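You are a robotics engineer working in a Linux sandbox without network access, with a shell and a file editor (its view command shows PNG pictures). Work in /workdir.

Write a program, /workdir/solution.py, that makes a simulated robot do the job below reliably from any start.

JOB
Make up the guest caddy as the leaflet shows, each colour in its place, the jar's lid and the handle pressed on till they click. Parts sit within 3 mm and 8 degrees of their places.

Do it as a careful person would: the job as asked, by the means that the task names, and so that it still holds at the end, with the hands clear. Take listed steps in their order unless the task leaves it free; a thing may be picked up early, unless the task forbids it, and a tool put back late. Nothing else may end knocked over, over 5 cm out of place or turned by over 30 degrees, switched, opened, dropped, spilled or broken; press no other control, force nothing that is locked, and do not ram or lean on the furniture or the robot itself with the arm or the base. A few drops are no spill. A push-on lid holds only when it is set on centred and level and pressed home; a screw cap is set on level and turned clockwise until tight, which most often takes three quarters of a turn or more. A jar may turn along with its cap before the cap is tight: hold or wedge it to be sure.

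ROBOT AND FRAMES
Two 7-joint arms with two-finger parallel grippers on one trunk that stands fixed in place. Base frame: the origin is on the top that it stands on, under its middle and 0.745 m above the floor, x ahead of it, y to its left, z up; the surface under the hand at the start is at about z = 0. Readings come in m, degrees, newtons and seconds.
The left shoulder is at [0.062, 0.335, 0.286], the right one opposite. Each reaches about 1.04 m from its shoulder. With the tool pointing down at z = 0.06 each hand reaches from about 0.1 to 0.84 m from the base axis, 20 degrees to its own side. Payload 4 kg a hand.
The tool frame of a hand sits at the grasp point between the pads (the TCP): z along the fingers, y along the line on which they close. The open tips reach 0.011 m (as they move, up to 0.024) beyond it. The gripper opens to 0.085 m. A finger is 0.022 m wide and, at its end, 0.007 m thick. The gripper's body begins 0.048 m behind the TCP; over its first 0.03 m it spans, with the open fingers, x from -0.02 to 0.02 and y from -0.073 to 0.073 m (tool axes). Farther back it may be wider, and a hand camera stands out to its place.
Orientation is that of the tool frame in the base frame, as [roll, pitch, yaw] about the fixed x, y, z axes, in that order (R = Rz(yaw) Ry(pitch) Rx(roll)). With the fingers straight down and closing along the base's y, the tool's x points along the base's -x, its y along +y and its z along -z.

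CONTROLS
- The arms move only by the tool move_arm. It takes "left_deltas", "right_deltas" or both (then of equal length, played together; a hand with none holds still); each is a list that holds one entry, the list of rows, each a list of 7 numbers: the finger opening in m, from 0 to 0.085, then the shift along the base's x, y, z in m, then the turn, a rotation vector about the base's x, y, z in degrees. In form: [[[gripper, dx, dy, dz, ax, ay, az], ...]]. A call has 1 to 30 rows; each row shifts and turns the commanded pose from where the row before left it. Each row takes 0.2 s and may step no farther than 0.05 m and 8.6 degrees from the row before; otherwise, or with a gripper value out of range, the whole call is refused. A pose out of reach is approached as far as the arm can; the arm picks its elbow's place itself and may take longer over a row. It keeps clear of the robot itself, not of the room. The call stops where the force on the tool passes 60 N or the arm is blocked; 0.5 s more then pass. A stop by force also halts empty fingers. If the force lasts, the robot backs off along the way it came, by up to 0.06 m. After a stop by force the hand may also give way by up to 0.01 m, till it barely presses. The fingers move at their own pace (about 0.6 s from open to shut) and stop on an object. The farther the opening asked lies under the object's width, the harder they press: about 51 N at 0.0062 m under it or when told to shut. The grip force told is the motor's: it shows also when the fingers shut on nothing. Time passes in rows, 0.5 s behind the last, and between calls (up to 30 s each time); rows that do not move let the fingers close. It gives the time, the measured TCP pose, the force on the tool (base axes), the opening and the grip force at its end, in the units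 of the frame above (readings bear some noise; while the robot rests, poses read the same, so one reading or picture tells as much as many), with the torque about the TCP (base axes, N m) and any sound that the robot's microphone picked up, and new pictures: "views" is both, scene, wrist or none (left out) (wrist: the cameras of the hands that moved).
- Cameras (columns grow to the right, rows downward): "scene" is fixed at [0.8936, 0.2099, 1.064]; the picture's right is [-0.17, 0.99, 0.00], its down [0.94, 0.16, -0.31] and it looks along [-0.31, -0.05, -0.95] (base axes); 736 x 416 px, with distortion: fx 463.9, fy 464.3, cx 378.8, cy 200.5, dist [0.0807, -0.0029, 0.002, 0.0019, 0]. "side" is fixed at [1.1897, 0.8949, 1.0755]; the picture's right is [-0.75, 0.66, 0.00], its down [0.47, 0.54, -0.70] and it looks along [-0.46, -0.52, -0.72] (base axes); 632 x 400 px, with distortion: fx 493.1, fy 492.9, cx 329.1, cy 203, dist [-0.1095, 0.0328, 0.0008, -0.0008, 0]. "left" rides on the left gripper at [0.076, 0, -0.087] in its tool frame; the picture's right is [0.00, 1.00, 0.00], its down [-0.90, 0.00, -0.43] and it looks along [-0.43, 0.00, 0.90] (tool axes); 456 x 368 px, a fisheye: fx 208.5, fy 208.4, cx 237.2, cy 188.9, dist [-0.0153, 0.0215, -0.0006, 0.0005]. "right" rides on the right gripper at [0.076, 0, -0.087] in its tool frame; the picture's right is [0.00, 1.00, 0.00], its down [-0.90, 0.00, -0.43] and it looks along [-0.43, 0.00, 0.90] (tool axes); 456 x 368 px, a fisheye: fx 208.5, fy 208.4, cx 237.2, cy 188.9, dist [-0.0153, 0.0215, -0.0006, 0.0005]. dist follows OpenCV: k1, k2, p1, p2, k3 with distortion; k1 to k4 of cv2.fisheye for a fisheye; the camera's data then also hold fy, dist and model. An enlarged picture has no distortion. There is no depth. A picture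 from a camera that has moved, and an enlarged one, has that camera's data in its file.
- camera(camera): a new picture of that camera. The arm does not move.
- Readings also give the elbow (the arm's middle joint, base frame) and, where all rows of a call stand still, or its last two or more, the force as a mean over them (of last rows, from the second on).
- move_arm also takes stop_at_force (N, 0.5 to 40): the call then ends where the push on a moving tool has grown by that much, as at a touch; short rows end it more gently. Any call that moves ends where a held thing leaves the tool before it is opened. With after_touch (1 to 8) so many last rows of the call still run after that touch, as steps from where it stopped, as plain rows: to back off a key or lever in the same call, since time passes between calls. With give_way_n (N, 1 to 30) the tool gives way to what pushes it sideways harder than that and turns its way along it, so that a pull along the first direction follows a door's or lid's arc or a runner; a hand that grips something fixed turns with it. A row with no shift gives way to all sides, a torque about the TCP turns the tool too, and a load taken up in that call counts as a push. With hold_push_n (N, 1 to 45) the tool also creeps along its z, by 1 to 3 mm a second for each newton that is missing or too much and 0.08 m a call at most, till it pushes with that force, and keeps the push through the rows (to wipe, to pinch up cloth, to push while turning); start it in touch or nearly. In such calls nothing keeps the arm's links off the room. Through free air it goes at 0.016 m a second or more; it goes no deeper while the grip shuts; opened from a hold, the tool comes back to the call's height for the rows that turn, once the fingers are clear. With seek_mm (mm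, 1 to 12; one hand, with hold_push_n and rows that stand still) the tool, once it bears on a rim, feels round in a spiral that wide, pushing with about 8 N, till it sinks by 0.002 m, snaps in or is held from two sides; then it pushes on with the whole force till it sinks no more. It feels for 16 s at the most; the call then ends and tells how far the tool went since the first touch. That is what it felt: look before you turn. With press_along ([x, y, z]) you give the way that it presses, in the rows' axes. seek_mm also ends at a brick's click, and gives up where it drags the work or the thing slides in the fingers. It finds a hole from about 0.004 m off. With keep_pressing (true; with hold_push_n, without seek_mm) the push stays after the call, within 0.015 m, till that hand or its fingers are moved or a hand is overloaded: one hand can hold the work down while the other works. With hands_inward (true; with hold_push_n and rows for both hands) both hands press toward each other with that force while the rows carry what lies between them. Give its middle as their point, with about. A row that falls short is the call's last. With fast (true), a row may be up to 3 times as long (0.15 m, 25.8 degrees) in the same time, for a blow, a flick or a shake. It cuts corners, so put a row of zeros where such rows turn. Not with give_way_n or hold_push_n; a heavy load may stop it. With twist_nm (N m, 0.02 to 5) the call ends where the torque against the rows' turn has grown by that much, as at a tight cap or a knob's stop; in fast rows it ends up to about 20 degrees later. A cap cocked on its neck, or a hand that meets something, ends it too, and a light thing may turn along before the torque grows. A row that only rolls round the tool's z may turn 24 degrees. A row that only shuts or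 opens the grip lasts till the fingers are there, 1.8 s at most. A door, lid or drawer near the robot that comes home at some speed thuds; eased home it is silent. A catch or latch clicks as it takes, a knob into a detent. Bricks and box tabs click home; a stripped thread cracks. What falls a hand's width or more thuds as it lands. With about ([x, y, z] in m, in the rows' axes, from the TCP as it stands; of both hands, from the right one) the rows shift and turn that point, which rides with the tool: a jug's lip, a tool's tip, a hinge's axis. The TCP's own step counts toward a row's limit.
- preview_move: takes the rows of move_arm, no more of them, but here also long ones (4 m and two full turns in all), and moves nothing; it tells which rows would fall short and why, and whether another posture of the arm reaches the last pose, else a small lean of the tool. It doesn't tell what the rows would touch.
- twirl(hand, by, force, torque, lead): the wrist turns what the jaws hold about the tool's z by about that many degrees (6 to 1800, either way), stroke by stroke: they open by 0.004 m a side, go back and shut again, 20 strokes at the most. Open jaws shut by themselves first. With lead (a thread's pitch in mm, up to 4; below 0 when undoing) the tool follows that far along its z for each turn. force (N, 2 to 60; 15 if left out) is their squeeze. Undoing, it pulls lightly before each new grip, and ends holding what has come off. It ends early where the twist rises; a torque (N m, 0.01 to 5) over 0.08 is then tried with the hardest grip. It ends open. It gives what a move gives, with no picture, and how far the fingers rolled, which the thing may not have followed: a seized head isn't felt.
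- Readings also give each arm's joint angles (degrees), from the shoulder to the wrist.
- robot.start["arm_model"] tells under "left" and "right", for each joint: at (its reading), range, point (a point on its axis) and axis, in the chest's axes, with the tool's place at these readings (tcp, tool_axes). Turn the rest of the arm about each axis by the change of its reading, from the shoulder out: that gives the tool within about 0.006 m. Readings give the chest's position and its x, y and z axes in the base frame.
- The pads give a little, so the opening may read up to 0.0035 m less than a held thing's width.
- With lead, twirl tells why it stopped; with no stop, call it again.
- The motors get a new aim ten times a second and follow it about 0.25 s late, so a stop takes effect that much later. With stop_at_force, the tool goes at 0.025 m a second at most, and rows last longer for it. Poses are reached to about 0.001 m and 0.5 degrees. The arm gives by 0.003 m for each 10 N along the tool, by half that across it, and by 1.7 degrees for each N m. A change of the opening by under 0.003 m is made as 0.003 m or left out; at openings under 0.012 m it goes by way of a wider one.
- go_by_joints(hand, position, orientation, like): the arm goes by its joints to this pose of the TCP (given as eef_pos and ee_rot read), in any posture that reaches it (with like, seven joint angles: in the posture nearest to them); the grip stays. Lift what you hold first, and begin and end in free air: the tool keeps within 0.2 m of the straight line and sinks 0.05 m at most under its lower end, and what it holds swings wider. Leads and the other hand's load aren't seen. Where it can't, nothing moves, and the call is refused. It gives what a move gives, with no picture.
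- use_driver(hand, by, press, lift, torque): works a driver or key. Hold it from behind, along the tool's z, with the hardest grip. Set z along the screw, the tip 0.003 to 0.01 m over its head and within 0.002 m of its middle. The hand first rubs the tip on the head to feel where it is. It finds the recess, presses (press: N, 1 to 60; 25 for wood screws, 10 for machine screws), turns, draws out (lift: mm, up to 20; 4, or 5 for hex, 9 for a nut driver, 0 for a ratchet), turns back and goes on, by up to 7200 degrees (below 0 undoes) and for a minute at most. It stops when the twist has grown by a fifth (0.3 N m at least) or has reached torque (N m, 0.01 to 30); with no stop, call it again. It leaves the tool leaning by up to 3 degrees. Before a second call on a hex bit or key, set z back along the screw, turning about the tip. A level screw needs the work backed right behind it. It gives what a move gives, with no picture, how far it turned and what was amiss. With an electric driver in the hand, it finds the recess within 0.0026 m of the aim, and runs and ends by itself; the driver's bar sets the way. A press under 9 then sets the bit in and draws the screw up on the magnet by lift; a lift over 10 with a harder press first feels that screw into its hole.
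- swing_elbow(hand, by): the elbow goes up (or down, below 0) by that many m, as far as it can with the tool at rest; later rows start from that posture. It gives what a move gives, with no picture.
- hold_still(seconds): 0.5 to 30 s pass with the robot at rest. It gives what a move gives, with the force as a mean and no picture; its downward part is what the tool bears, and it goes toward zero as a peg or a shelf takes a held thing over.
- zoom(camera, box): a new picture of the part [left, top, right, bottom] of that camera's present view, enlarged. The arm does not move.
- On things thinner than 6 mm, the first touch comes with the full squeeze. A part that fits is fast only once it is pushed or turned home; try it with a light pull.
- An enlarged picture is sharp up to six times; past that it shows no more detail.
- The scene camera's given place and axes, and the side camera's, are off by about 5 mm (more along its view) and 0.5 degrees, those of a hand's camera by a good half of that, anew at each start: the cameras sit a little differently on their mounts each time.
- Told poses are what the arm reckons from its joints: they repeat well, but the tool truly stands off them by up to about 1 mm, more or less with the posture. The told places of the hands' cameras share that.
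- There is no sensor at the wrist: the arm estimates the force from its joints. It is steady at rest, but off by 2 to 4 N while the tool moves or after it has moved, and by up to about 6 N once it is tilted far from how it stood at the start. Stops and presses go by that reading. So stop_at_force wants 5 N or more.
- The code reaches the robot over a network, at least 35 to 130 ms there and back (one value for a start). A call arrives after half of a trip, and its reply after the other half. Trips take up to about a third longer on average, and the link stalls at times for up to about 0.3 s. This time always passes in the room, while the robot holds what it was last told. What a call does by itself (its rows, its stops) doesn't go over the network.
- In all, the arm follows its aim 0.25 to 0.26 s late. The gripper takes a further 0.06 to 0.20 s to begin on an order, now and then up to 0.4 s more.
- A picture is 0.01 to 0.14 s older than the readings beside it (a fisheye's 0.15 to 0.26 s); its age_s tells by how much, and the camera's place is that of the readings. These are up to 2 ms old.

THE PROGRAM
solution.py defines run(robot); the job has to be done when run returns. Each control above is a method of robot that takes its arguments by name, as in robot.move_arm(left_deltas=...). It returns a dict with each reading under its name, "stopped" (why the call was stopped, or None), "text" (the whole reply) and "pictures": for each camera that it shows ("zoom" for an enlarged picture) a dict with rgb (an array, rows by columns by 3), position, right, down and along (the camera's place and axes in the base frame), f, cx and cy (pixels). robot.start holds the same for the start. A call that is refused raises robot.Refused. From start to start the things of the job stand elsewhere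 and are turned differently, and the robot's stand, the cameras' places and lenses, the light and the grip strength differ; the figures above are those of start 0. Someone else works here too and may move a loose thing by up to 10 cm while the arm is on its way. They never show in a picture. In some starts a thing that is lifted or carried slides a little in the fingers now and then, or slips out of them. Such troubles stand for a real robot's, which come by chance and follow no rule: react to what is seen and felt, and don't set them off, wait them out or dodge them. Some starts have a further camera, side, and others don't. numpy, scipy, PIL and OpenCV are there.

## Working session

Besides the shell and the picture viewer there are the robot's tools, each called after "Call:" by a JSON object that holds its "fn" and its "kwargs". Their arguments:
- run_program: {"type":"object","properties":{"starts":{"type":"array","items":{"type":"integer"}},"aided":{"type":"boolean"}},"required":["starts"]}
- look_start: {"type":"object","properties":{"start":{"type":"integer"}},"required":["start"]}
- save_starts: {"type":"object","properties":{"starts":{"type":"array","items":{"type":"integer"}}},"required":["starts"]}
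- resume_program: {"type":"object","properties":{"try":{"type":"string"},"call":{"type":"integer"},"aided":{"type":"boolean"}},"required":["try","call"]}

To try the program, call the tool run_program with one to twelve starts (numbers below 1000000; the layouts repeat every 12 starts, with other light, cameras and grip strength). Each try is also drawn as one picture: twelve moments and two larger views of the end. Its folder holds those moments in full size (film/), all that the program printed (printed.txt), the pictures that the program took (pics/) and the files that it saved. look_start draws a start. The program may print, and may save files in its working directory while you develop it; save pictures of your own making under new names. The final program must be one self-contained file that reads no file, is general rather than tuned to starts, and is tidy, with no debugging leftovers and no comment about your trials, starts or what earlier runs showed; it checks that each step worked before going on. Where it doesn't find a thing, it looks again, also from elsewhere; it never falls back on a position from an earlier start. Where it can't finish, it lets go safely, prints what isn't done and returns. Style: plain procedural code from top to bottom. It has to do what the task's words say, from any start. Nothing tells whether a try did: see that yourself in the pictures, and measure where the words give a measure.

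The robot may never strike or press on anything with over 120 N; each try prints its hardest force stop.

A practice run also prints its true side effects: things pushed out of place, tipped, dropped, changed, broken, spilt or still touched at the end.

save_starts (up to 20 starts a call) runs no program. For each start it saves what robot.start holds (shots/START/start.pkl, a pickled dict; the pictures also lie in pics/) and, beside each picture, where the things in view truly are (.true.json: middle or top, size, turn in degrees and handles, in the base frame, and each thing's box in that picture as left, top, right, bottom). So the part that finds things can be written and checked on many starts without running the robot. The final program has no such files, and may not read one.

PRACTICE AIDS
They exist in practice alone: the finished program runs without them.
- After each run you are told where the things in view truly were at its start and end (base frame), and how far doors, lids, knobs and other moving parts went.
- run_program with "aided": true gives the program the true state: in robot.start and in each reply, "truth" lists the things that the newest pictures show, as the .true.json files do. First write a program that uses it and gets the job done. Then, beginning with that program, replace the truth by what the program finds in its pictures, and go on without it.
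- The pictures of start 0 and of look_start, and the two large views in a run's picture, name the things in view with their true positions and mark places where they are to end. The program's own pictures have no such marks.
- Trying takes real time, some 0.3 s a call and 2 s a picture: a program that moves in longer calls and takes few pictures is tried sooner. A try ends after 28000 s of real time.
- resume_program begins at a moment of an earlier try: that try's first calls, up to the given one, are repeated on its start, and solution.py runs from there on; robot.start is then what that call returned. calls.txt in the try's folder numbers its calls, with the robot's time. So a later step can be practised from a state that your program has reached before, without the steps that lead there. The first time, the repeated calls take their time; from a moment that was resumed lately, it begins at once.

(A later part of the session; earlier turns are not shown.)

```bash
cd /workdir; cat src/10_shapes.py
```

```text
"""Makes up the guest caddy in the order of its leaflet.

Every part has a small model of its edges. The parts are found by colour, measured by fitting
the model to enlarged pictures, measured again in the hand, and lowered in under force watch.
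The tray's frame has its origin on the mat under the tray's middle, x toward the front row,
y along the tray. A part's frame has its origin in the middle of its underside.
"""
from contextlib import suppress
from functools import cache
from itertools import accumulate, product
from types import SimpleNamespace

import cv2
import numpy as np
from scipy.ndimage import map_coordinates
from scipy.optimize import least_squares
from scipy.spatial import cKDTree
from scipy.spatial.transform import Rotation

MM = 0.001
DEG = np.pi / 180
UP = np.array([0.0, 0.0, 1.0])
HANDS = ("left", "right")
SHOULDER = {"left": np.array([0.062, 0.335, 0.286]), "right": np.array([0.062, -0.335, 0.286])}
UPPER_ARM, FOREARM, HAND_LENGTH = 0.421, 0.314, 0.307
ARM_REACH = 0.705
OPEN = 0.085
MAT_Z = 0.012
FLOOR = 6

state = SimpleNamespace()


class Stuck(Exception):
    """The job cannot go on."""


# ---------------------------------------------------------------- frames

def frame(x=0.0, y=0.0, z=0.0, yaw=0.0):
    pose = np.eye(4)
    pose[:3, :3] = Rotation.from_euler("z", yaw, degrees=True).as_matrix()
    pose[:3, 3] = x, y, z
    return pose


def twist(six):
    """The pose that shifts by six[:3] and turns by the rotation vector six[3:]."""
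    pose = np.eye(4)
    pose[:3, :3] = Rotation.from_rotvec(six[3:]).as_matrix()
    pose[:3, 3] = six[:3]
    return pose


def turned(axis, degrees):
    return twist(np.r_[0, 0, 0, np.eye(3)[axis] * degrees * DEG])


def inverse(pose):
    return np.linalg.inv(pose)


def carry(pose, points):
    return np.asarray(points) @ pose[:3, :3].T + pose[:3, 3]


def raised(pose, height):
    return frame(z=height) @ pose


def backed(pose, distance):
    return pose @ frame(z=-distance)


def yaw_of(pose):
    """Heading of a pose, taken from its y axis, which is level for parts and tools alike."""
    return np.degrees(np.arctan2(-pose[0, 1], pose[1, 1]))


def tilt_of(pose):
    return np.degrees(np.arccos(np.clip(pose[2, 2], -1, 1)))


def turn_between(start, end):
    return Rotation.from_matrix(end[:3, :3] @ start[:3, :3].T).as_rotvec(degrees=True)


def pointing_down(x, y, z, yaw):
    return frame(x, y, z, yaw) @ turned(1, 180)


# ---------------------------------------------------------------- models, in mm

def block(middle, half, edges=True):
    return ("box" if edges else "mass", np.array(middle) * MM, np.array(half) * MM)


def rod(middle, radius, half, axis=2, ends=False):
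    return ("drum" if ends else "rod", np.array(middle) * MM, radius * MM, half * MM, axis)


def line(start, end):
    return ("line", np.array(start) * MM, np.array(end) * MM)


def ring(middle, radius):
    return ("ring", np.array(middle) * MM, radius * MM)


def rectangle(a, b, z):
    return [edge for s in (-1, 1) for edge in (line((s * a, -b, z), (s * a, b, z)),
                                               line((-a, s * b, z), (a, s * b, z)))]


def tray_shape():
    shape = rectangle(73, 130, 32) + rectangle(64.2, 121.1, 32) + rectangle(64.2, 121.2, FLOOR - 0.3)
    for s in (-1, 1):
        shape += [block((s * 68.6, 0, 16), (4.4, 130, 16), False),
                  block((0, s * 125.5, 16), (73, 4.5, 16), False),
                  rod((0, s * 137.5, 18), 7.55, 12.5), ring((0, s * 137.5, 32.5), 7.55),
                  ring((0, s * 137.5, 32.5), 5.5), ring((0, s * 137.5, 30.4), 4.4)]
        for side in (-3.7, 3.7):
            shape.append(line((side, s * 121, 32), (side, s * 125, 32)))
            shape += [line((s * 64.2, y + side, 32), (s * 68.2, y + side, 32)) for y in (-33, 33)]
    return shape


def divider_shape(half_length, notches, low, high):
    shape = [block((0, 0, 17), (3, half_length, 16.8))]
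    for y in [notch + side for notch in notches for side in (-3.5, 3.5)]:
        shape += [line((x, y, low), (x, y, high)) for x in (-3, 3)]
        shape += [line((-3, y, z), (3, y, z)) for z in (low, high)]
    return shape


def holder_shape(half_length, hole_y, hole_radius):
    holes = [ring((0, s * hole_y, 21.95 + end * (22.05 - depth)), hole_radius + 1.2 - depth)
             for s, end, depth in product((-1, 1), (-1, 1), (0, 1.2))]
    return [block((0, 0, 21.9), (28.75, half_length, 21.8))] + holes


def soap_shape(radius=6.5):
    core = np.array([19.8, 30.8, 10.8]) - radius
    shape = []
    for k in range(3):
        u, v = np.eye(3)[(k + 1) % 3], np.eye(3)[(k + 2) % 3]
        shape.append(block((0, 0, 10.8), core + radius * np.eye(3)[k], False))
        shape += [rod((a * u + b * v) * core + (0, 0, 10.8), radius, core[k], k) for a in (-1, 1) for b in (-1, 1)]
    return shape


def handle_shape():
    shape = [rod((0, 0, 125.6), 8.9, 49.7, 1, True)]
    for s in (-1, 1):
        shape += [rod((0, s * 137.4, 53), 3.8, 53), rod((0, s * 85, 125.8), 3.7, 35, 1),
                  block((0, s * 130, 116), (4, 10, 10), False)]
    return shape


SHAPES = {
    "tray": tray_shape(),
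    "long divider": divider_shape(124.4, (-33, 33), 17, 33.8),
    "short divider": divider_shape(67.4, (0,), 0.1, 17),
    "bottle block": holder_shape(40.85, 20.65, 14.1),
    "brush block": holder_shape(28.5, 15, 5.5),
    "dish": [block((0, 0, 22), (28.5, 40.6, 21.7))],
    "bottle": [rod((0, 0, 31.7), 13.6, 31.1, 2, True), rod((0, 0, 75.4), 10.9, 7.9, 2, True),
               rod((0, 0, 65), 10, 3)],
    "brush": [rod((0, 0, 48), 4.9, 48), block((0, 0, 114.7), (2.3, 4.7, 13)),
              block((6.5, 0, 116.6), (4.15, 4.15, 10.1)), ring((0, 0, 0.4), 4.7)],
    "jar": [rod((0, 0, 25.6), 27.75, 25.4, 2, True), rod((0, 0, 54.7), 24.55, 3.8),
            ring((0, 0, 58.5), 24.55), ring((0, 0, 58.5), 22.5)],
    "lid": [rod((0, 0, 6.6), 27.45, 6.5, 2, True), ring((0, 0, 14.9), 26), ring((0, 0, 0.1), 24.8)],
    "soap": soap_shape(),
    "carton": [block((0, 0, 35), (27.35, 19.85, 34.8))],
    "handle": handle_shape(),
}

RECESS = [block((0, 0, 22), (28.5, 40.6, 21.7), False)] + rectangle(23, 34.2, 43.6)

# What holds a part where it first stands, and stays there.
STANDS = {
    "tray": [block((a * 70, b * 126, 6), (12, 14, 6)) for a in (-1, 1) for b in (-1, 1)],
    "long divider": [block((0, s * 92, 6), (9.5, 7, 6)) for s in (-1, 1)],
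    "short divider": [block((0, s * 47, 6), (9.5, 7, 6)) for s in (-1, 1)],
    "brush": [rod((0, 0, 15), 11, 15)],
    "handle": [rod((0, s * 137.5, 13), 10, 13) for s in (-1, 1)],
}


# Points on the slope behind the mat that the leaflet stays behind, in the tray's frame.
LEAFLET = cKDTree([(-0.157 - 0.11 * rise, y, 0.3 * rise - MAT_Z)
                   for rise in np.linspace(0, 1, 60) for y in np.linspace(-0.3, 0.3, 75)])


def tip_of(opening):
    """How far the finger tips reach beyond the TCP: they swing on an arc."""
    return np.sqrt(0.0575 ** 2 - (0.037 - (0.0854 - opening) / 2) ** 2) - 0.033


@cache
def gripper_shape(opening):
    """Boxes round the fingers, knuckles, body, camera and wrist, in the tool's frame."""
    pad, tip = opening / MM / 2, tip_of(opening) / MM
    spans = [(-20, 20, -65, 65, -90, -52), (-40, 40, -40, 40, -150, -63),
             (40, 100, -24, 24, -125, -72), (-48, 48, -48, 48, -320, -130)]
    for low, high, depth, x in ((0, 13, 7.5, 11), (13, 24, 11, 11), (24, 38, 17, 14), (38, 62, 32, 20)):
        inner = pad + (3 if low >= 38 else 0)
        spans += [(-x, x, *sorted((s * inner, s * (pad + depth))), tip - high, tip - low) for s in (-1, 1)]
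    spans = np.array(spans, float)
    return [block((s[::2] + s[1::2]) / 2, (s[1::2] - s[::2]) / 2, False) for s in spans]


def extent(piece):
    """Middle and half sizes of the box round a solid piece of a model; None for a mere edge."""
    if piece[0] in ("box", "mass"):
        return piece[1], piece[2]
    if piece[0] in ("rod", "drum"):
        return piece[1], np.where(np.arange(3) == piece[4], piece[3], piece[2])
    return None


CORNERS = np.array([(a, b, c) for a in (-1, 1) for b in (-1, 1) for c in (-1, 1)])


def bounds(shape):
    """Middle and half sizes of the box round a whole model."""
    corners = np.vstack([e[0] + CORNERS * e[1] for e in map(extent, shape) if e])
    return (corners.max(0) + corners.min(0)) / 2, (corners.max(0) - corners.min(0)) / 2


def middle_of(part):
    return carry(part.pose, bounds(SHAPES[part.kind])[0])


def outline(shape, eye, step):
    """Points on the edges and silhouettes of a model as seen from eye, and the edges' directions."""
    points, directions = [], []

    def add_line(start, end):
        length = np.linalg.norm(end - start)
        count = max(min(6, int(length / (0.9 * MM)) + 1), int(length / step))
        margin = min(0.2, 0.0015 / length)
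        points.append(start + np.linspace(margin, 1 - margin, count)[:, None] * (end - start))
        directions.append(np.tile((end - start) / length, (count, 1)))

    def add_ring(middle, radius, k):
        u, v = np.eye(3)[(k + 1) % 3], np.eye(3)[(k + 2) % 3]
        angle = np.linspace(0, 2 * np.pi, max(16, int(2 * np.pi * radius / step)), endpoint=False)[:, None]
        points.append(middle + radius * (np.cos(angle) * u + np.sin(angle) * v))
        directions.append(np.cos(angle) * v - np.sin(angle) * u)

    for kind, first, *rest in shape:
        if kind == "line":
            add_line(first, rest[0])
        elif kind == "ring":
            add_ring(first, rest[0], 2)
        elif kind == "box":
            for k in range(3):
                for corner in CORNERS[CORNERS[:, k] < 0]:
                    add_line(first + corner * rest[0], first + (corner + 2 * np.eye(3)[k]) * rest[0])
        elif kind in ("rod", "drum"):
            radius, half, k = rest
            axis = np.eye(3)[k]
            toward = (eye - first) * (1 - axis)
            distance = np.linalg.norm(toward)
            for s in (-1, 1):
                if kind == "drum":
                    add_ring(first + s * half * axis, radius, k)
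                if distance > radius:
                    near = radius / distance
                    flank = radius * (near * toward + s * np.sqrt(1 - near ** 2) * np.cross(axis, toward)) / distance
                    add_line(first + flank - half * axis, first + flank + half * axis)
    return np.vstack(points), np.vstack(directions)


def hidden_by(shape, pose, eye, points, swell=-0.3 * MM):
    """Which of the points lie behind a model at that pose, as seen from eye."""
    back = inverse(pose)
    eye = carry(back, eye)
    rays = carry(back, points) - eye
    rays[np.abs(rays) < 1e-9] = 1e-9
    hidden = np.zeros(len(rays), bool)
    for piece in shape:
        if not extent(piece):
            continue
        middle, half = extent(piece)
        origin = eye - middle
        a, b = (-half - swell - origin) / rays, (half + swell - origin) / rays
        enter, leave = np.minimum(a, b).max(1), np.maximum(a, b).min(1)
        if piece[0] in ("rod", "drum"):
            flat = np.arange(3) != piece[4]
            square, mixed = (rays[:, flat] ** 2).sum(1), rays[:, flat] @ origin[flat]
            root = np.sqrt(np.maximum(mixed ** 2 - square * (origin[flat] @ origin[flat] - (piece[2] + swell) ** 2), 0))
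            enter, leave = np.maximum(enter, (-mixed - root) / square), np.minimum(leave, (root - mixed) / square)
        hidden |= (enter < leave) & (enter < 1) & (leave > 0)
    return hidden
```

```bash
cd /workdir; cat src/20_vision.py; cat dev/rf.py dev/fits.py dev/w_log.py dev/mk.sh
```

```text
# ---------------------------------------------------------------- pictures

def told_pose(picture):
    pose = np.eye(4)
    u, _, vt = np.linalg.svd(np.array([picture["right"], picture["down"], picture["along"]]).T)
    pose[:3, :3], pose[:3, 3] = u @ vt, picture["position"]
    return pose


def arm_models(hand):
    """Model and pose of an arm's two long links."""
    joints = SHOULDER[hand], np.array(state.now[hand + "_elbow"]), wrist_of(tool_pose(hand))
    for start, end in zip(joints, joints[1:]):
        pose = twist(np.r_[(start + end) / 2, Rotation.align_vectors([end - start], [UP])[0].as_rotvec()])
        yield [rod((0, 0, 0), 55, np.linalg.norm(end - start) / MM / 2 + 50)], pose


def make_view(camera, picture):
    """A picture with its camera's corrected pose and the hands that may stand in its way."""
    rgb = np.asarray(picture["rgb"], np.float32)
    told = told_pose(picture)
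    hands = [(gripper_shape(width_of(hand)), tool_pose(hand), hand) for hand in HANDS]
    hands += [(*link, None) for hand in HANDS if hand != camera for link in arm_models(hand)]
    return SimpleNamespace(camera=camera, lens=picture, told=told, pose=told @ state.mount[camera], hands=hands,
                           soft=cv2.GaussianBlur(16 * np.sqrt(rgb + 8), (0, 0), 0.8))


def project(lens, pose, points):
    """Pixels of points for a camera at that pose; far outside the picture for points behind it."""
    local = (np.asarray(points) - pose[:3, 3]) @ pose[:3, :3]
    ahead = np.maximum(local[..., 2], 1e-4)
    x, y = local[..., 0] / ahead, local[..., 1] / ahead
    square = x * x + y * y
    if lens.get("model") == "fisheye":
        radius = np.sqrt(square) + 1e-9
        angle = np.arctan(radius)
        scale = angle * np.polyval([*lens["dist"][::-1], 1], angle ** 2) / radius
        x, y = x * scale, y * scale
    elif lens.get("model") == "radial":
        k1, k2, p1, p2, k3 = lens["dist"]
        scale = np.polyval([k3, k2, k1, 1], np.minimum(square, 2))
        x, y = (x * scale + 2 * p1 * x * y + p2 * (square + 2 * x * x),
                y * scale + p1 * (square + 2 * y * y) + 2 * p2 * x * y)
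    return np.stack([lens["f"] * x + lens["cx"] - 0.5, lens.get("fy", lens["f"]) * y + lens["cy"] - 0.5], -1)


def pixels_at(view, image, points):
    """The picture's values at a two-dimensional array of points."""
    where = np.clip(project(view.lens, view.pose, points), -1e4, 1e4).astype(np.float32)
    return cv2.remap(image, where[..., 0], where[..., 1], cv2.INTER_LINEAR, borderMode=cv2.BORDER_REPLICATE)


def in_sight(view, points, cover=()):
    """Which points lie in the picture and behind neither a hand nor one of the covering models."""
    where = project(view.lens, view.pose, points)
    seen = ((where > 3) & (where < np.array(view.soft.shape[1::-1]) - 4)).all(1)
    if view.lens.get("model") == "fisheye":
        seen &= np.hypot(*(where - (view.lens["cx"], view.lens["cy"])).T) < 1.08 * view.lens["f"]
    for shape, pose, hand in view.hands:
        own = hand == view.camera
        pieces = shape[:1] + shape[4:] if own else shape
        seen[seen] = ~hidden_by(pieces, pose, view.pose[:3, 3], points[seen], (0.5 if own else 6) * MM)
    for shape, pose in cover:
        seen[seen] = ~hidden_by(shape, pose, view.pose[:3, 3], points[seen])
    return seen


def showing(shape, pose, view, cover):
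    """How many points of a model's outline the view shows."""
    points = carry(pose, outline(shape, carry(inverse(pose), view.pose[:3, 3]), 3 * MM)[0])
    return 1 + in_sight(view, points, [(shape, pose), *cover]).sum()


def ask(control, **arguments):
    """Calls one of the robot's controls. Keeps its readings and counts the clicks that it heard."""
    reply = getattr(state.robot, control)(**arguments)
    state.now = state.now | reply
    state.clicks += any(sound in reply["text"].partition("heard:")[2] for sound in ("snap", "click"))


def look(camera):
    ask("camera", camera=camera)
    return make_view(camera, state.now["pictures"][camera])


def look_at(camera, points):
    """An enlarged picture round the points; the whole picture if they are out of its field."""
    lens = state.robot.start["pictures"][camera]
    told = tool_pose(camera) @ state.seat[camera] if camera in HANDS else told_pose(lens)
    where = project(lens, told @ state.mount[camera], points)
    size = np.array(lens["rgb"].shape[1::-1])
    low, high = np.clip(where.min(0) - 2, 0, size), np.clip(where.max(0) + 2, 0, size)
    if (high - low).min() < 4:
        return look(camera)
    grow = np.maximum(size.max() / 6 - (high - low), 0) / 2
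    box = np.r_[np.maximum(low - grow, 0), np.minimum(high + grow, size)]
    ask("zoom", camera=camera, box=box.tolist())
    return make_view(camera, state.now["pictures"]["zoom"])


def box_round(shape, pose, margin):
    middle, half = bounds(shape)
    return carry(pose, middle + CORNERS * (half + margin))


# ---------------------------------------------------------------- fitting a model to pictures

STEPS = 41


def edge_profiles(shape, pose, views, reach, cover):
    """Edge strength across the model's visible edges, up to reach to either side of each point.

    Returns the points, the directions of search, the profiles and each point's size of a pixel.
    """
    found = []
    spacing = max(1.5 * MM, bounds(shape)[1].max() / 30)
    for view in views:
        eye = view.pose[:3, 3]
        points, along = outline(shape, carry(inverse(pose), eye), spacing)
        points, along = carry(pose, points), along @ pose[:3, :3].T
        rays = points - eye
        across = np.cross(rays, along)
        lean = np.linalg.norm(across, axis=1) / np.linalg.norm(rays, axis=1)
        keep = (lean > 0.15) & in_sight(view, points, [(shape, pose), *cover])
        if not keep.any():
            continue
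        points, along, across, lean = points[keep], along[keep], across[keep], lean[keep]
        across /= np.linalg.norm(across, axis=1)[:, None]
        shift = project(view.lens, view.pose, points + 1e-4 * across) - project(view.lens, view.pose, points)
        pixel = 1e-4 / np.linalg.norm(shift, axis=1)
        stride = np.maximum(pixel, reach / (STEPS // 2))[:, None, None] * 0.7
        grid = points[:, None] + np.linspace(-reach, reach, STEPS)[:, None] * across[:, None]
        slide = np.minimum(2.5 * pixel / lean, 1.5 * MM)[:, None, None] * along[:, None]
        change = sum(s * pixels_at(view, view.soft, grid + s * stride * across[:, None] + k * slide)
                     for s in (-1, 1) for k in (-1, 0, 1))
        found.append((points, across, np.linalg.norm(change, axis=2) / 3, pixel))
    return [np.concatenate(column) for column in zip(*found)]


def fit(shape, pose, views, doubt, axes=None, cover=()):
    """Fits a model's pose to the edges in the views.

    doubt is how far the pose may be off: three shifts (mm) and three turns (degrees), in the
    axes and about the origin of the frame axes (by default level, at the model's middle).
    Returns the pose and the share of the visible outline that lies on an edge.
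    """
    doubt = np.array(doubt) * np.repeat([MM, DEG], 3) + 1e-7
    middle, half = bounds(shape)
    axes = frame(*carry(pose, middle)) if axes is None else axes
    start, moved = inverse(axes) @ pose, np.zeros(6)
    draws = np.random.default_rng(0).uniform(-1, 1, (1500, 6))
    draws *= np.linspace(0, 1, len(draws))[:, None] ** 0.2
    spread = max(doubt[:3].max(), doubt[3:].max() * half.max())
    scales = [0.5 ** k for k in range(7) if spread * 0.5 ** k > 0.7 * MM]
    support = 0.0
    for scale in scales + [0, 0, 0]:
        reach = max(1.5 * spread * scale, 1.6 * MM)
        profiles = edge_profiles(shape, pose, views, reach, cover)
        if not profiles or len(profiles[0]) < 12:
            return pose, 0.0
        points, across, strength, pixel = profiles
        across = across @ axes[:3, :3]
        effect = np.c_[across, np.cross(carry(inverse(axes), points) - moved[:3], across)]
        level = strength / (strength + 10)
        rows = np.arange(len(points))
        if scale:
            some = rows[::1 + len(rows) // 500]
            level = cv2.GaussianBlur(level, (0, 1), 1.5)
            step = np.zeros(6)
            for share in (1, 0.5, 0.25):
                tries = step + draws * doubt * scale * share
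                index = np.rint((tries @ effect[some].T / reach + 1) * (STEPS // 2)).astype(int)
                score = level[some, np.clip(index, 0, STEPS - 1)].mean(1)
                step = tries[np.argmax(score - 0.01 * (((moved + tries) / doubt) ** 2).sum(1))]
        else:
            offsets = np.linspace(-reach, reach, STEPS)
            peaks = (strength >= np.roll(strength, 1, 1)) & (strength > np.roll(strength, -1, 1))
            peaks[:, [0, -1]] = False
            slack = np.maximum(pixel, 0.25 * MM)
            best = (peaks * level * np.exp(-0.5 * (offsets / (slack[:, None] + 0.4 * MM)) ** 2)).argmax(1)
            real = peaks[rows, best] & (strength[rows, best] > 4)
            weight, step = real * level[rows, best] / slack ** 2, np.zeros(6)
            for _ in range(4):
                miss = offsets[best] - effect @ step
                trust = weight / (1 + (miss / slack) ** 2) / 10
                normal = effect.T @ (effect * trust[:, None]) + np.diag(4 / doubt ** 2)
                step = np.linalg.solve(normal, effect.T @ (trust * offsets[best]) - 4 * moved / doubt ** 2)
            support = np.mean(real & (np.abs(miss) < slack + 0.15 * MM))
        turn = Rotation.from_rotvec(step[3:]) * Rotation.from_rotvec(moved[3:])
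        moved = np.r_[moved[:3] + step[:3], turn.as_rotvec()]
        pose = axes @ twist(moved) @ start
    return pose, support
from sol import *
import sol,pickle,glob,sys,dbg
np.set_printoptions(precision=2,suppress=True,linewidth=200)
def loadfit(run,i):
    name,pose,v,doubt,axes,cover,T=pickle.load(open(f'/workdir/runs/{run}/fits/{i:03d}.pkl','rb'))
    v=SimpleNamespace(**v); v.lens['rgb']=cv2.imdecode(v.lens['rgb'],1); v.soft=cv2.GaussianBlur(16*np.sqrt(np.asarray(v.lens['rgb'],np.float32)+8),(0,0),.8)
    return SimpleNamespace(name=name,pose=pose,view=v,doubt=doubt,axes=axes,cover=cover,T=T)
def scaled(shape,k):
    return [(p[0],*[x*k if not isinstance(x,int) else x for x in p[1:]]) for p in shape]
def rel(F,T):
    A=F.axes if F.axes is not None else frame(*F.pose[:3,3])
    return step_between(inverse(A)@F.pose,inverse(A)@T)/(MM,MM,MM,1,1,1)
import sys,cv2,glob
from mont import mont
d=sorted(glob.glob('/workdir/runs/'+sys.argv[1]))[-1]; ids=[]
for a in sys.argv[2:]:
    ids+=list(range(int(a.split('-')[0]),int(a.split('-')[-1])+1))
ims=[cv2.imread(f'{d}/fits/{i:03d}.jpg') for i in ids]; ids=[i for i,m in zip(ids,ims) if m is not None]
ims=[m if m.shape[1]<=456 else cv2.resize(m,None,fx=456/m.shape[1],fy=456/m.shape[1],interpolation=cv2.INTER_AREA) for m in ims if m is not None]
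mont(ims,'/workdir/dev/a.png',min(4,len(ims)),ids,bgr=True)
import sys, os, pickle, time, traceback
sys.path.insert(0, '/workdir/dev')
import dbg
cv2.setNumThreads(1)
np.set_printoptions(precision=2, suppress=True, linewidth=200)
_S = SimpleNamespace(calls=0, pics=0, f=None, t0=time.time(), part='')
def note(*a):
    if _S.f is None: _S.f = open('log.txt', 'w')
    print(f'[{_S.calls}]', *[round(float(x), 4) if isinstance(x, (float, np.floating)) else x for x in a], file=_S.f, flush=True)
_KNOWN = ('time', 'left', 'right', 'chest')
class _Proxy:
    def __init__(s, r): s.r = r; s.start = r.start; s.Refused = r.Refused
    def __getattr__(s, n):
        def call(**k):
            o = getattr(s.r, n)(**k); _S.calls += 1
            if n not in ('zoom', 'camera', 'preview_move'):
                extra = [l for l in o['text'].split('\n') if not l.startswith(_KNOWN)]
                extra = [l.split('; the commanded')[0].replace('the force on the tool changed by as much as was asked', 'touch') for l in extra]
                if extra: note('  !', n, extra)
                for h in HANDS:
                    if getattr(state, 'tray', None) is not None:
                        e = np.array(o[h + '_elbow']); p = np.eye(4); p[:3, :3] = Rotation.from_euler('xyz', o[h + '_ee_rot'], degrees=True).as_matrix(); p[:3, 3] = o[h + '_eef_pos']
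                        t = np.linspace(0, 1, 15)[:, None]; pts = np.vstack([SHOULDER[h] + t * (e - SHOULDER[h]), e + t * (wrist_of(p) - e)])
                        d = LEAFLET.query(carry(inverse(state.tray), pts))[0].min()
                        if d < .06: note('  arm near leaflet', h, d, o[h + '_joint angles'])
            return o
        return call
_fit = fit
def fit(shape, pose, views, doubt, axes=None, cover=()):
    T, s = _fit(shape, pose, views, doubt, axes, cover)
    chain = []; fr = sys._getframe(1)
    while fr and len(chain) < 8: chain.append(fr.f_code.co_name); fr = fr.f_back
    chain = [c for c in chain if c not in ('judge', 'examine', 'look_closely', '<genexpr>', '<listcomp>', 'best_of')]
    if len(views) == 1 and chain[0] not in ('search', 'notice_moves', 'see_tray', 'true_hand_camera'):
        name = [k for k, v in SHAPES.items() if v is shape] or ['?']
        who = chain[0]
        os.makedirs('fits', exist_ok=True); _S.pics += 1
        me = SimpleNamespace(outline=outline, carry=carry, inverse=inverse, in_sight=in_sight, project=project)
        cv2.imwrite(f'fits/{_S.pics:03d}.jpg', dbg.draw(me, views[0], [(shape, T)], 1, cover)[:, :, ::-1])
        v = views[0]; pickle.dump((name[0], pose, {**vars(v), 'soft': None, 'lens': {**v.lens, 'rgb': cv2.imencode('.png', np.asarray(v.lens['rgb']))[1]}}, doubt, axes, cover, T), open(f'fits/{_S.pics:03d}.pkl', 'wb'))
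        d = step_between(np.eye(4), inverse(axes) @ T @ inverse(pose) @ axes) if axes is not None else step_between(inverse(state.tray) @ pose, inverse(state.tray) @ T)
        note('   fit', _S.pics, who, name[0], round(s, 2), d / (MM, MM, MM, 1, 1, 1))
    return T, s
_step = do_step
def do_step(part):
    if not RESUME or state.parts.index(part) >= int(RESUME.split('state_')[1][:2]): pickle.dump({k: v for k, v in vars(state).items() if k not in ('robot', 'now')}, open(f'state_{state.parts.index(part):02d}_call{_S.calls}.pkl', 'wb'))
    if RESUME and state.parts.index(part) < int(RESUME.split('state_')[1][:2]): return
    if ONLY and state.parts.index(part) not in ONLY: return
    if state.parts.index(part) >= STOP: raise Stuck('stop')
    note('STEP', part.name, 't', state.now['time'], 'real', round(time.time() - _S.t0))
    _step(part)
def dump(tag, part, views, *rest):
    _S.dumps = getattr(_S, 'dumps', 0) + 1
    V = [{**vars(v), 'soft': None, 'lens': {**v.lens, 'rgb': cv2.imencode('.png', np.asarray(v.lens['rgb']))[1]}} for v in views]
    pickle.dump(({k: v for k, v in vars(state).items() if k not in ('robot', 'now')}, part.name, V, rest), open(f'{tag}_{_S.dumps}.pkl', 'wb'))
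    note('dump', tag, _S.dumps, part.name)
STOP = 99
ONLY = None
RESUME = None
_run = run
def run(robot):
    global survey
    if RESUME:
        saved = pickle.load(open(RESUME, 'rb'))
        first = pickle.load(open(os.path.dirname(RESUME) + '/first.pkl', 'rb'))
        now = dict(robot.start); p = _Proxy(robot); p.start = first; _S.calls = int(RESUME.split('call')[1][:-4]); pickle.dump(first, open('first.pkl', 'wb'))
        def survey():
            fresh = state.parts
            vars(state).update(saved); state.now = first | now
            for a, b in zip(state.parts, fresh):
                a.place, a.colour = b.place, b.colour
                for k, v in vars(b).items(): vars(a).setdefault(k, v)
    else:
        p = _Proxy(robot); pickle.dump(dict(robot.start), open('first.pkl', 'wb'))
    try: _run(p)
    except Exception:
        note(traceback.format_exc()); raise
    finally: note('END real', round(time.time() - _S.t0))
#!/bin/bash
# mk.sh [python statements appended]; env W = extra wrappers
cd /workdir; python3 dev/build.py log $W; for a in "$@"; do echo "$a" >> solution.py; done; python3 dev/names.py solution.py
```

```bash
cd /workdir; cat src/25_find.py
```

```text
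# ---------------------------------------------------------------- finding things

def spot_tray(view):
    """The tray's rough pose from a far view: a wooden oblong on the mat, the long divider before it."""
    cell = 0.005
    x, y = np.meshgrid(np.arange(0.1, 1.0, cell), np.arange(-0.7, 0.7, cell), indexing="ij")
    ground = np.stack([x, y, np.full_like(x, MAT_Z + 0.02)], -1)
    colour = np.log(pixels_at(view, view.soft, ground))
    wood = np.clip(2 * colour[..., 0] - colour[..., 1] - colour[..., 2], -0.1, 0.55)
    wood[~in_sight(view, ground.reshape(-1, 3)).reshape(x.shape)] = 0.2
    u, v = np.meshgrid(*[np.arange(-40, 41) * cell] * 2, indexing="ij")
    best = (-np.inf, None)
    for yaw in range(0, 360, 3):
        a, b = np.moveaxis(carry(frame(yaw=-yaw), np.stack([u, v, 0 * u], -1))[..., :2], -1, 0)
        inside = (np.abs(a) < 0.074) & (np.abs(b) < 0.131)
        border = (np.abs(a) < 0.105) & (np.abs(b) < 0.16) & ~inside
        front, back = [(np.abs(a - s * 0.123) < 0.008) & (np.abs(b) < 0.12) for s in (1, -1)]
        pattern = inside / inside.sum() - border / border.sum() + 0.3 * (front / front.sum() - back / back.sum())
        score = cv2.filter2D(wood, -1, pattern.astype(np.float32))
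        at = np.unravel_index(score.argmax(), score.shape)
        if score[at] > best[0]:
            best = (score[at], frame(x[at], y[at], MAT_Z, yaw))
    return best[1], best[0]


# Colours as logarithms against the mat's: red over green, blue over green, brightness.
PAINTS = {
    "pine": (0.22, -0.25, 0.42), "bamboo": (0.33, -0.41, 0.3), "brown": (0.34, -0.12, -0.25),
    "slate": (0.06, 0.1, -0.3), "white": (0.09, 0.05, 0.7), "lavender": (0.24, 0.32, 0.7),
    "green": (-0.38, -0.34, 0.03), "yellow": (0.22, -0.7, 0.3), "blue": (-0.29, 0.46, 0.08),
    "pink": (0.5, 0.21, 0.42), "teal": (-0.52, 0.03, -0.05), "red": (0.92, -0.07, -0.15),
    "orange": (0.48, -0.56, 0.3), "mint": (-0.08, -0.03, 0.55), "speckled": (0.09, 0.04, 0.33),
}
GREY = np.array([0.08, 0.05])

# The piece of a model that carries its colour, where that is not the first one.
PAINTED = {"brush": rod((0, 0, 84), 4.2, 58), "soap": block((0, 0, 11), (19, 30, 9)),
           "bottle": rod((0, 0, 42), 12.5, 40)}

ROUND = ("bottle", "jar", "lid")

# Marks from which a fit counts as a sighting, and as beyond doubt.
SEEN, SURE = 0.6, 0.82

# The ways in which a part can rest; the first is upright.
ATTITUDES = {"box": [np.eye(4), turned(0, 90), turned(1, 90)],
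             **dict.fromkeys(("bottle", "brush", "jar"), [np.eye(4), turned(0, 90)]),
             **dict.fromkeys(("long divider", "short divider", "handle"), [np.eye(4), turned(1, 90)]),
             **dict.fromkeys(("lid", "soap"), [np.eye(4)])}
TABLE = (-0.26, -0.5), (0.19, 0.5)


def tints(soft):
    level = 2 * np.log(soft)
    return np.stack([level[..., 0] - level[..., 1], level[..., 2] - level[..., 1], level.mean(-1)], -1)


def note_mat_colour(view):
    points = carry(state.tray, [(x, y, 0) for x in (-0.1, -0.088, 0.088, 0.1) for y in np.linspace(-0.11, 0.11, 12)])
    points = points[in_sight(view, points, [(SHAPES["tray"], state.tray)])]
    if len(points):
        state.mat_tints.setdefault(view.camera, []).extend(tints(pixels_at(view, view.soft, points[None]))[0])


def paint_match(soft, mat, colour):
    """How like that colour the picture's values are, from 0 to 1. Paint may look paler, most of all where it glares."""
    paint, tint = np.array(PAINTS[colour]), tints(soft) - mat
    hue, chroma = paint[:2] - GREY, tint[..., :2] - GREY
    vivid = np.hypot(*hue)
    glare = np.clip((soft.max(-1) - 232) / 10, 0, 1)
    if vivid < 0.1 or colour == "mint":
        spread = (0.035, 0.045, 0.4) if colour == "mint" else (0.065, 0.065, 0.4)
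        bleached = np.clip((soft.min(-1) - 232) / 20, 0, 1)[..., None]
        return np.exp(-0.5 * (((tint - paint + bleached * (mat + paint) * (1, 1, 0)) / spread) ** 2).sum(-1))
    share, across = chroma @ hue / vivid ** 2, chroma @ (-hue[1], hue[0]) / vivid
    pale = (share - 1) / (0.25 + 0.03 / vivid + 0.25 * glare * (share < 1))
    miss = pale ** 2 + (across / (0.05 + 0.08 * vivid + 0.06 * glare)) ** 2 + ((tint[..., 2] - paint[2]) / (0.4 + 0.2 * vivid)) ** 2
    return np.exp(-0.5 * miss) * np.clip(share / 0.15 - 0.8, 0, 1)


def likeness(view, points, colour):
    """How like that colour the view is at the points."""
    alike = paint_match(pixels_at(view, view.soft, points), np.median(state.mat_tints[view.camera], 0), colour)
    if colour == "speckled":
        nearby = [pixels_at(view, view.soft, points + step)[..., 1] for step in CORNERS * (1.5 * MM, 1.5 * MM, 0.5 * MM)]
        alike *= np.minimum(np.std(nearby, 0) / 4, 1)
    return alike


def paint_of(part, pose=None):
    """The piece of a part's model that shows its colour, and that colour. An upright jar is known by what is in it."""
    if part.kind == "jar" and pose is not None and tilt_of(pose) < 30:
        return rod((0, 0, 55), 22, 2), "speckled"
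    return PAINTED.get(part.kind, SHAPES[part.kind][0]), part.colour


def colour_match(part, pose, views, cover=()):
    piece, colour = paint_of(part, pose)
    middle, half = extent(piece)
    points = carry(pose, middle + np.random.default_rng(0).uniform(-0.7, 0.7, (150, 3)) * half)
    cover = [*cover, (SHAPES["brush"][2:], pose)] if part.kind == "brush" else cover
    found = np.concatenate([likeness(view, points[None], colour)[0][in_sight(view, points, cover)] for view in views])
    return found.mean() if len(found) > 20 else 0.0


def ground_under(point):
    x, y, _ = carry(inverse(state.tray), point)
    if abs(x) < 0.064 and abs(y) < 0.121:
        return MAT_Z + (FLOOR - 1) * MM
    return MAT_Z if -0.143 < x < 0.154 and abs(y) < 0.409 else 0.0


def table_frame():
    """The tray's frame as it was before any dragging of the mat."""
    return inverse(state.drag) @ state.tray


def behind_leaflet(points):
    """Which points lie where the leaflet stands, whose drawings look like the parts."""
    x, y, _ = np.moveaxis(carry(inverse(table_frame()), points), -1, 0)
    return (x < -0.165) & (np.abs(y) < 0.3)


def lowest(shape, pose):
    """The height of a model's lowest point."""
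    up, lows = np.abs(pose[2, :3]), []
    for piece in filter(extent, shape):
        middle, half = extent(piece)
        drops = up * half
        if piece[0] in ("rod", "drum"):
            drops = drops[piece[4]], np.linalg.norm(np.delete(drops, piece[4]))
        lows.append(carry(pose, middle)[2] - sum(drops))
    return min(lows)


def lying(kind, attitude):
    """The pose of a model that rests in that attitude on the plane z = 0, its middle over the origin."""
    shape = SHAPES[kind]
    return frame(*-carry(attitude, bounds(shape)[0])[:2], -lowest(shape, attitude)) @ attitude


def seen_from_above(colour, views, grid, heights, top):
    """Maps over the grid: how much of each column has that colour, and the edges at height top.

    An edge is a complex number: its strength, and twice the direction across it.
    """
    size = grid.shape[:2]
    column, edges, seen = np.zeros(size), np.zeros(size, complex), np.full(size, 0.01)
    for view in views:
        layer = grid + (0, 0, top)
        coarse = layer[::4, ::4]
        sight = in_sight(view, coarse.reshape(-1, 3)).reshape(coarse.shape[:2]).astype(float)
        if sight.any():
            sight = cv2.resize(sight, size[::-1], interpolation=cv2.INTER_NEAREST)
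            dx, dy = np.gradient(pixels_at(view, view.soft, layer), axis=(0, 1))
            slope = ((dx + 1j * dy) ** 2).sum(2)
            edges += sight * slope / (np.abs(slope) + 40)
            column += sight * np.mean([likeness(view, layer + (0, 0, z - top), colour) for z in heights], 0)
            seen += sight
    return [image.astype(np.float32) for image in (column / seen, edges.real / seen, edges.imag / seen)]


def spot(part, views, low, high, attitude, count):
    """The likeliest poses of a part in that attitude, scored by its colour and the outline of its top.

    low and high are the corners of the patch to search, in the tray's frame.
    """
    cell, shape = 0.002, SHAPES[part.kind]
    piece, colour = paint_of(part, attitude)
    rest = lying(part.kind, attitude)
    middle, half = carry(rest, extent(piece)[0]), np.abs(rest[:3, :3]) @ extent(piece)[1]
    rest = frame(*-middle[:2]) @ rest
    round_top = piece[0] != "box" and abs(rest[2, piece[4]]) > 0.9
    rim, along = outline(shape, carry(inverse(rest), (0, 0, 9)), cell)
    rim, along = carry(rest, rim), along @ rest[:3, :3].T
    top = rim[np.abs(along[:, 2]) < 0.5, 2].max() if part.kind != "handle" else middle[2]
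    keep = (np.abs(along[:, 2]) < 0.5) & (np.abs(rim[:, 2] - top) < 0.004)
    rim, along = rim[keep], along[keep]
    size = int((max(np.hypot(*half[:2]), np.hypot(*rim[:, :2].T).max()) + 0.01) / cell)
    x, y = np.meshgrid(*[np.arange(a - half.max(), b + half.max(), cell) for a, b in zip(low, high)], indexing="ij")
    grid = carry(state.tray, np.stack([x, y, 0 * x - MAT_Z], -1))
    ground = MAT_Z if np.allclose(attitude, np.eye(4)) else MAT_Z / 2
    column, *edges = seen_from_above(colour, views, grid, ground + middle[2] + half[2] * np.array([-0.7, 0, 0.8]), ground + top)
    offsets = np.stack(np.meshgrid(*[np.arange(-size, size + 1) * cell] * 2, 0, indexing="ij"), -1)[:, :, 0]
    yaws = [0] if round_top else np.arange(0, 360, 2.5 if size > 30 else 6)
    yaws = yaws if part.kind in ("bottle", "brush") else yaws[:(len(yaws) + 1) // 2]
    score, best_yaw = np.zeros(x.shape, np.float32), np.zeros(x.shape)
    for yaw in yaws:
        local = np.abs(carry(frame(yaw=-yaw), offsets)[..., :2])
        outside = np.linalg.norm(local, axis=2) - half[0] if round_top else (local - half[:2]).max(2)
        inside, border = [cv2.filter2D(column, -1, np.float32(mask / mask.sum()))
                          for mask in (outside < 0, (outside > 0.001) & (outside < 0.008))]
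        pattern = np.zeros(outside.shape, np.complex64)
        cells = np.rint(carry(frame(yaw=yaw), rim)[:, :2] / cell + size).astype(int)
        np.add.at(pattern, tuple(cells.T), -((along[:, 0] + 1j * along[:, 1]) * np.exp(1j * yaw * DEG)) ** 2 / len(rim))
        outline_match = cv2.filter2D(edges[0], -1, pattern.real) + cv2.filter2D(edges[1], -1, pattern.imag)
        now = np.sqrt(np.maximum(inside, 0)) * (outline_match + 0.5 * (inside - border))
        best_yaw[now > score], score = yaw, np.maximum(score, now)
    for other, pose in standing_models(part):
        local = carry(frame(*-bounds(other)[0]) @ inverse(pose), grid + (0, 0, MAT_Z + 0.01))
        score[(np.abs(local) < bounds(other)[1] + 0.004).all(2)] = 0
    score[behind_leaflet(grid)] = 0
    found = []
    while len(found) < count and score.max() > 0.05:
        at = np.unravel_index(score.argmax(), score.shape)
        place = frame(x[at], y[at], ground_under(grid[at]) - MAT_Z, best_yaw[at])
        found.append((state.tray @ place @ rest, score[at]))
        score[np.hypot(x - x[at], y - y[at]) < max(0.02, 0.7 * half[:2].max())] = 0
    return found


def models_near(pose, without):
    return [model for model in standing_models(without) if np.linalg.norm(model[1][:2, 3] - pose[:2, 3]) < 0.2]


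def bristle_match(part, pose, views):
    """How well the views show the coloured head and the white bristles where that pose has them."""
    head, bristles = SHAPES["brush"][1:3]
    spread, match = np.random.default_rng(0).uniform(-0.8, 0.8, (80, 3)), 0.0
    for view in views:
        for piece, other, own in ((head, bristles, 1), (bristles, head, -1)):
            points = carry(pose, piece[1] + spread * piece[2])
            points = points[in_sight(view, points, [([other], pose)])]
            if len(points) > 5:
                match += own * likeness(view, points[None], part.colour).mean()
                match -= own * likeness(view, points[None], "white").mean()
    return match


def print_match(part, pose, views):
    """How much more print the upper halves of a carton's narrow faces show than the lower halves."""
    y, z = np.meshgrid(np.linspace(-0.014, 0.014, 30), np.linspace(0.004, 0.027, 40))
    cover, match = [(SHAPES[part.kind], pose), *models_near(pose, part)], 0.0
    for view, x in product(views, (-0.0275, 0.0275)):
        halves = [carry(pose, np.stack([np.full_like(y, x), y, 0.035 + s * z], -1)) for s in (1, -1)]
        seen = np.all([in_sight(view, half.reshape(-1, 3), cover).reshape(y.shape)[1:] for half in halves], 0)
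        upper, lower = (np.abs(np.diff(pixels_at(view, view.soft, half), axis=0)).sum(2) for half in halves)
        match += np.mean((upper - lower) * seen)
    return match


def recess_match(pose, views, cover):
    """Above 0 if the views show the dish's recess where that pose has it, below 0 if they show a plain face there."""
    eyes = carry(frame(z=-0.044) @ inverse(pose), [view.pose[:3, 3] for view in views])
    facing = [view for view, eye in zip(views, eyes) if eye[2] > 0.2 * np.linalg.norm(eye) and showing(RECESS, pose, view, cover) > 20]
    return fit(RECESS, pose, facing, (1, 1, 1, 0, 0, 0), cover=cover)[1] - 0.3 if facing else 0.0


def rightness(part, pose, views):
    """A small bonus for a pose that has the part the right way up, where the outline can hardly tell."""
    if part.kind == "carton":
        return 0.02 * pose[2, 2] + np.clip(0.03 * print_match(part, pose, views), -0.06, 0.06)
    return 0.02 * pose[2, 2]


def judge(part, pose, views, doubt):
    """Fits a part to the views from a rough pose. Returns a mark from 0 to 1 and the pose."""
    shape, cover, doubt = SHAPES[part.kind], models_near(pose, part), np.array(doubt, float)
    if part.kind in ROUND and tilt_of(pose) < 20:
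        doubt[5] = 0
    pose, support = fit(shape, pose, views, doubt, cover=cover)
    if part.kind == "brush block":
        crosswise = fit(shape, pose @ frame(yaw=90), views, (2, 2, 2, 1, 1, 2), cover=cover)
        pose, support = crosswise if crosswise[1] > support else (pose, support)
    flipped = pose @ frame(z=0.044) @ turned(1, 180)
    if "block" in part.kind and pose[2, 2] < -0.3:
        pose = flipped
    if part.kind == "dish":
        pose = max((pose, flipped), key=lambda side: recess_match(side, views, cover))
    if part.kind == "brush":
        spin = max(range(0, 360, 20), key=lambda spin: bristle_match(part, pose @ frame(yaw=spin), views))
        if 30 < spin < 330:
            spun = fit(shape, pose @ frame(yaw=spin), views, (3, 3, 3, 1, 1, 25), pose @ frame(z=0.07), cover)
            pose, support = spun if spun[1] > support - 0.06 else (pose, support)
    if behind_leaflet(carry(pose, bounds(shape)[0])):
        return 0.0, pose
    sunk = min(map(ground_under, box_round(shape, pose, 0))) - lowest(shape, pose)
    if sunk > 0.6 * MM or -2.5 * MM < sunk < -0.4 * MM and tilt_of(pose) > 80:
        pose, held_up = fit(shape, raised(pose, sunk), views, np.minimum(doubt, (3, 3, 0, 0, 0, 2)), cover=cover)
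        support = max(held_up, support - 0.05 * abs(sunk) / MM)
    return support * min(1, colour_match(part, pose, views, cover) / 0.19), pose


def best_of(findings):
    return max(findings, key=lambda finding: finding[0], default=(0.0, None))


def examine(part, pose, camera, *doubts):
    """Measures a part in an enlarged picture, with the wider doubts if need be. Returns a mark and the pose."""
    view, best = look_at(camera, box_round(SHAPES[part.kind], pose, 0.014)), (0.0, pose)
    for doubt in doubts:
        if best[0] < SURE:
            found = judge(part, pose, [view], doubt)
            best = found if found[0] > best[0] + 0.08 else best
    return best


def search(part, views, low, high, attitudes=None):
    """Looks for a part in a patch, first upright, then tipped over. Returns a mark and the likeliest pose.

    Each likely pose is tested in an enlarged picture from the camera of the last view.
    """
    best = (0.0, None)
    for attitude in attitudes or ATTITUDES.get(part.kind, ATTITUDES["box"]):
        for rough, score in spot(part, views, low, high, attitude, 4):
            mark, pose = judge(part, rough, views, (6, 6, 3, 0, 0, 6))
            if mark > 0.45:
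                mark, pose = examine(part, pose, views[-1].camera, (4, 4, 4, 2, 2, 25 if part.kind == "brush" else 4))
                note('    search', part.name, score, mark, step_between(np.eye(4), inverse(state.tray) @ pose) / (MM, MM, MM, 1, 1, 1))
            best = best_of([best, (mark + min(score, 0.5) / 4 - 0.1, pose)])
            if best[0] > SURE:
                return best
    return best


def inside(shape, pose, points):
    """Which of the points lie within a model's solid pieces."""
    local, within = carry(inverse(pose), points), np.zeros(len(points), bool)
    for piece in filter(extent, shape):
        away = np.abs(local - extent(piece)[0]) / extent(piece)[1]
        slim = np.linalg.norm(np.delete(away, piece[4], 1), axis=1) < 1 if piece[0] in ("rod", "drum") else True
        within |= (away < 1).all(1) & slim
    return within


def clues(view, colour):
    """Maps of a view: how like white and how like that colour it is, and for eight directions how far each pixel
    lies from an edge of that direction: from any, and from one that borders on the colour.
    """
    mat = np.median(state.mat_tints[view.camera], 0)
    alike = np.minimum([2 * paint_match(view.soft, mat, paint) for paint in (colour, "white")], 1)
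    dx, dy = (cv2.Sobel(view.soft, cv2.CV_32F, *order) for order in ((1, 0), (0, 1)))
    edges = cv2.Canny(np.int16(dx), np.int16(dy), 15, 30, L2gradient=True) > 0
    direction = np.angle(-((dx + 1j * dy) ** 2).sum(2))
    return alike, np.array([[cv2.distanceTransform(np.uint8(~mask | (np.cos(direction - k * np.pi / 4) < 0.83)), cv2.DIST_L2, 3)
                             for k in range(8)] for mask in (edges, edges & (cv2.dilate(alike[0], np.ones((5, 5))) > 0.5))])


def outlines(shape, sides, count):
    """For each side from which a model is seen: so many points of its outline, and points a little farther along it."""
    table = []
    for eye in bounds(shape)[0] + 0.3 * sides:
        points, along = outline(shape, eye, 3 * MM)
        seen = np.flatnonzero(~hidden_by(shape, np.eye(4), eye, points))
        some = seen[np.linspace(0, len(seen) - 1, count).astype(int)]
        table.append(np.vstack([points[some], points[some] + MM * along[some]]))
    return np.float32(table - bounds(shape)[0])


def mould(part, views, point):
    """Rough poses of a part that lies any way near a point.

    They are bred from random ones, for filling the space that has its colour and for lying on edges in every view.
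    """
    shape, cell, chance = SHAPES[part.kind], 0.004, np.random.default_rng(0)
    middle, half = bounds(shape)
    low = np.r_[point[:2] - 0.08 - half.max(), -2 * cell]
    size = (np.array([2 * (point[0] - low[0])] * 2 + [0.18]) / cell).astype(int)
    cells = low + cell * (np.indices(size).reshape(3, -1).T + 0.5)
    cover = models_near(frame(*point), part)
    sights, maps = [in_sight(view, cells, cover) for view in views], [clues(view, part.colour) for view in views]
    blocked = np.any([inside(*model, cells) for model in cover if model[1] is not (part.host and part.host.pose)], 0)
    blocked |= cells[:, 2] < ground_under(point) - 0.006
    odds = 1.0 - blocked
    for view, sight in zip(views, sights):
        odds *= np.where(sight, np.minimum(likeness(view, cells.reshape(size[0], -1, 3), part.colour).ravel(), 0.5) + 0.04, 0.15)
    sides = Rotation.random(400, 0).apply(UP)
    table, nearest_side = outlines(shape, sides, 48), cKDTree(sides)
    painted, white = extent(paint_of(part)[0]), np.arange(32) < 8 * (part.kind == "brush")
    spans = np.where(white[:, None, None], extent(shape[2]) if white.any() else 0, painted)
    probes = spans[:, 0] - middle + chance.uniform(-0.8, 0.8, (32, 3)) * spans[:, 1]

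    def rate(places, turns, blur):
        turns, score = turns.as_matrix().transpose(0, 2, 1), 0
        for view, sight, (alike, distance) in zip(views, sights, maps):
            toward = view.pose[:3, 3] - places
            reach = np.linalg.norm(toward, axis=1, keepdims=True)
            rim = table[nearest_side.query(np.einsum("nij,nj->ni", turns, toward / reach))[1]]
            points = np.hstack([probes @ turns, rim @ turns]) + places[:, None]
            index = np.ravel_multi_index(((points[:, :80] - low) / cell).astype(int).T, size, "clip")
            pixels = project(view.lens, view.pose, points).T
            direction = np.rint(np.arctan2(*(pixels[::-1, 80:] - pixels[::-1, 32:80])) * 8 / np.pi).astype(int) % 8
            x, y = (np.clip(pixels[k, :80] + 0.5, 0, alike.shape[2 - k] - 1).astype(int) for k in (0, 1))
            near = 1 / (1 + (distance[:, direction, y[32:], x[32:]] * reach.T / view.lens["f"] / blur) ** 2)
            marks = np.vstack([alike[1 * white[:, None], y[:32], x[:32]], 0.3 * near[0] + 0.7 * near[1]])
            score += (np.where(sight[index], marks, 0.25) - blocked[index]).mean(0)
        return score / len(views)

    count = 24000
    faces = Rotation.create_group("O")[chance.integers(0, 24, count)]
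    faces[:count // 3] = Rotation.identity(count // 3)
    leans = Rotation.from_rotvec(chance.normal(0, 0.45, (count, 3)) * chance.uniform(0, 1, (count, 1)))
    turns = leans * Rotation.from_euler("z", chance.uniform(0, 360, count), degrees=True) * faces
    places = cells[chance.choice(len(cells), count, p=odds ** 2 / (odds ** 2).sum())] - turns.apply(painted[0] - middle)
    order = np.argsort(-np.concatenate([rate(places[k], turns[k], 0.006) for k in np.split(np.arange(count), 6)]))
    for stage in range(30):
        spread, kept = 0.93 ** stage, int(240 * 0.93 ** stage)
        jolt = chance.normal(0, spread, (kept, 24, 6)) * chance.uniform(0, 1, (kept, 24, 6)) ** 2
        jolt[:, 0] = 0
        jolt, order = jolt.reshape(-1, 6), np.repeat(order[:kept], 24)
        places = places[order] + 0.02 * jolt[:, :3]
        turns = turns[order] * Rotation.from_rotvec(0.02 * jolt[:, 3:] / np.maximum(np.hypot(np.roll(half, 1), np.roll(half, 2)), 0.02))
        scores = rate(places, turns, 0.001 + 0.005 * spread)
        order = scores.reshape(kept, 24).argmax(1) + 24 * np.arange(kept)
        order = order[np.argsort(-scores[order])]
    poses = []
    for k in order:
        pose = twist(np.r_[places[k], turns[k].as_rotvec()]) @ frame(*-middle)
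        corners = box_round(shape, pose, 0)
        if all(cKDTree(box_round(shape, other, 0)).query(corners)[0].max() > 0.01 for other in poses):
            poses.append(pose)
            note('   mould', scores[k])
    return poses[:5]


def far_views(low, high):
    """Enlarged pictures of a patch from the scene camera."""
    edges = np.linspace(low[1], high[1], int((high[1] - low[1]) / 0.4) + 2)
    return [look_at("scene", carry(state.tray, [(x, y, z) for x in (low[0], high[0]) for y in (a - 0.03, b + 0.03)
                                                for z in (0, 0.12)])) for a, b in zip(edges, edges[1:])]
```

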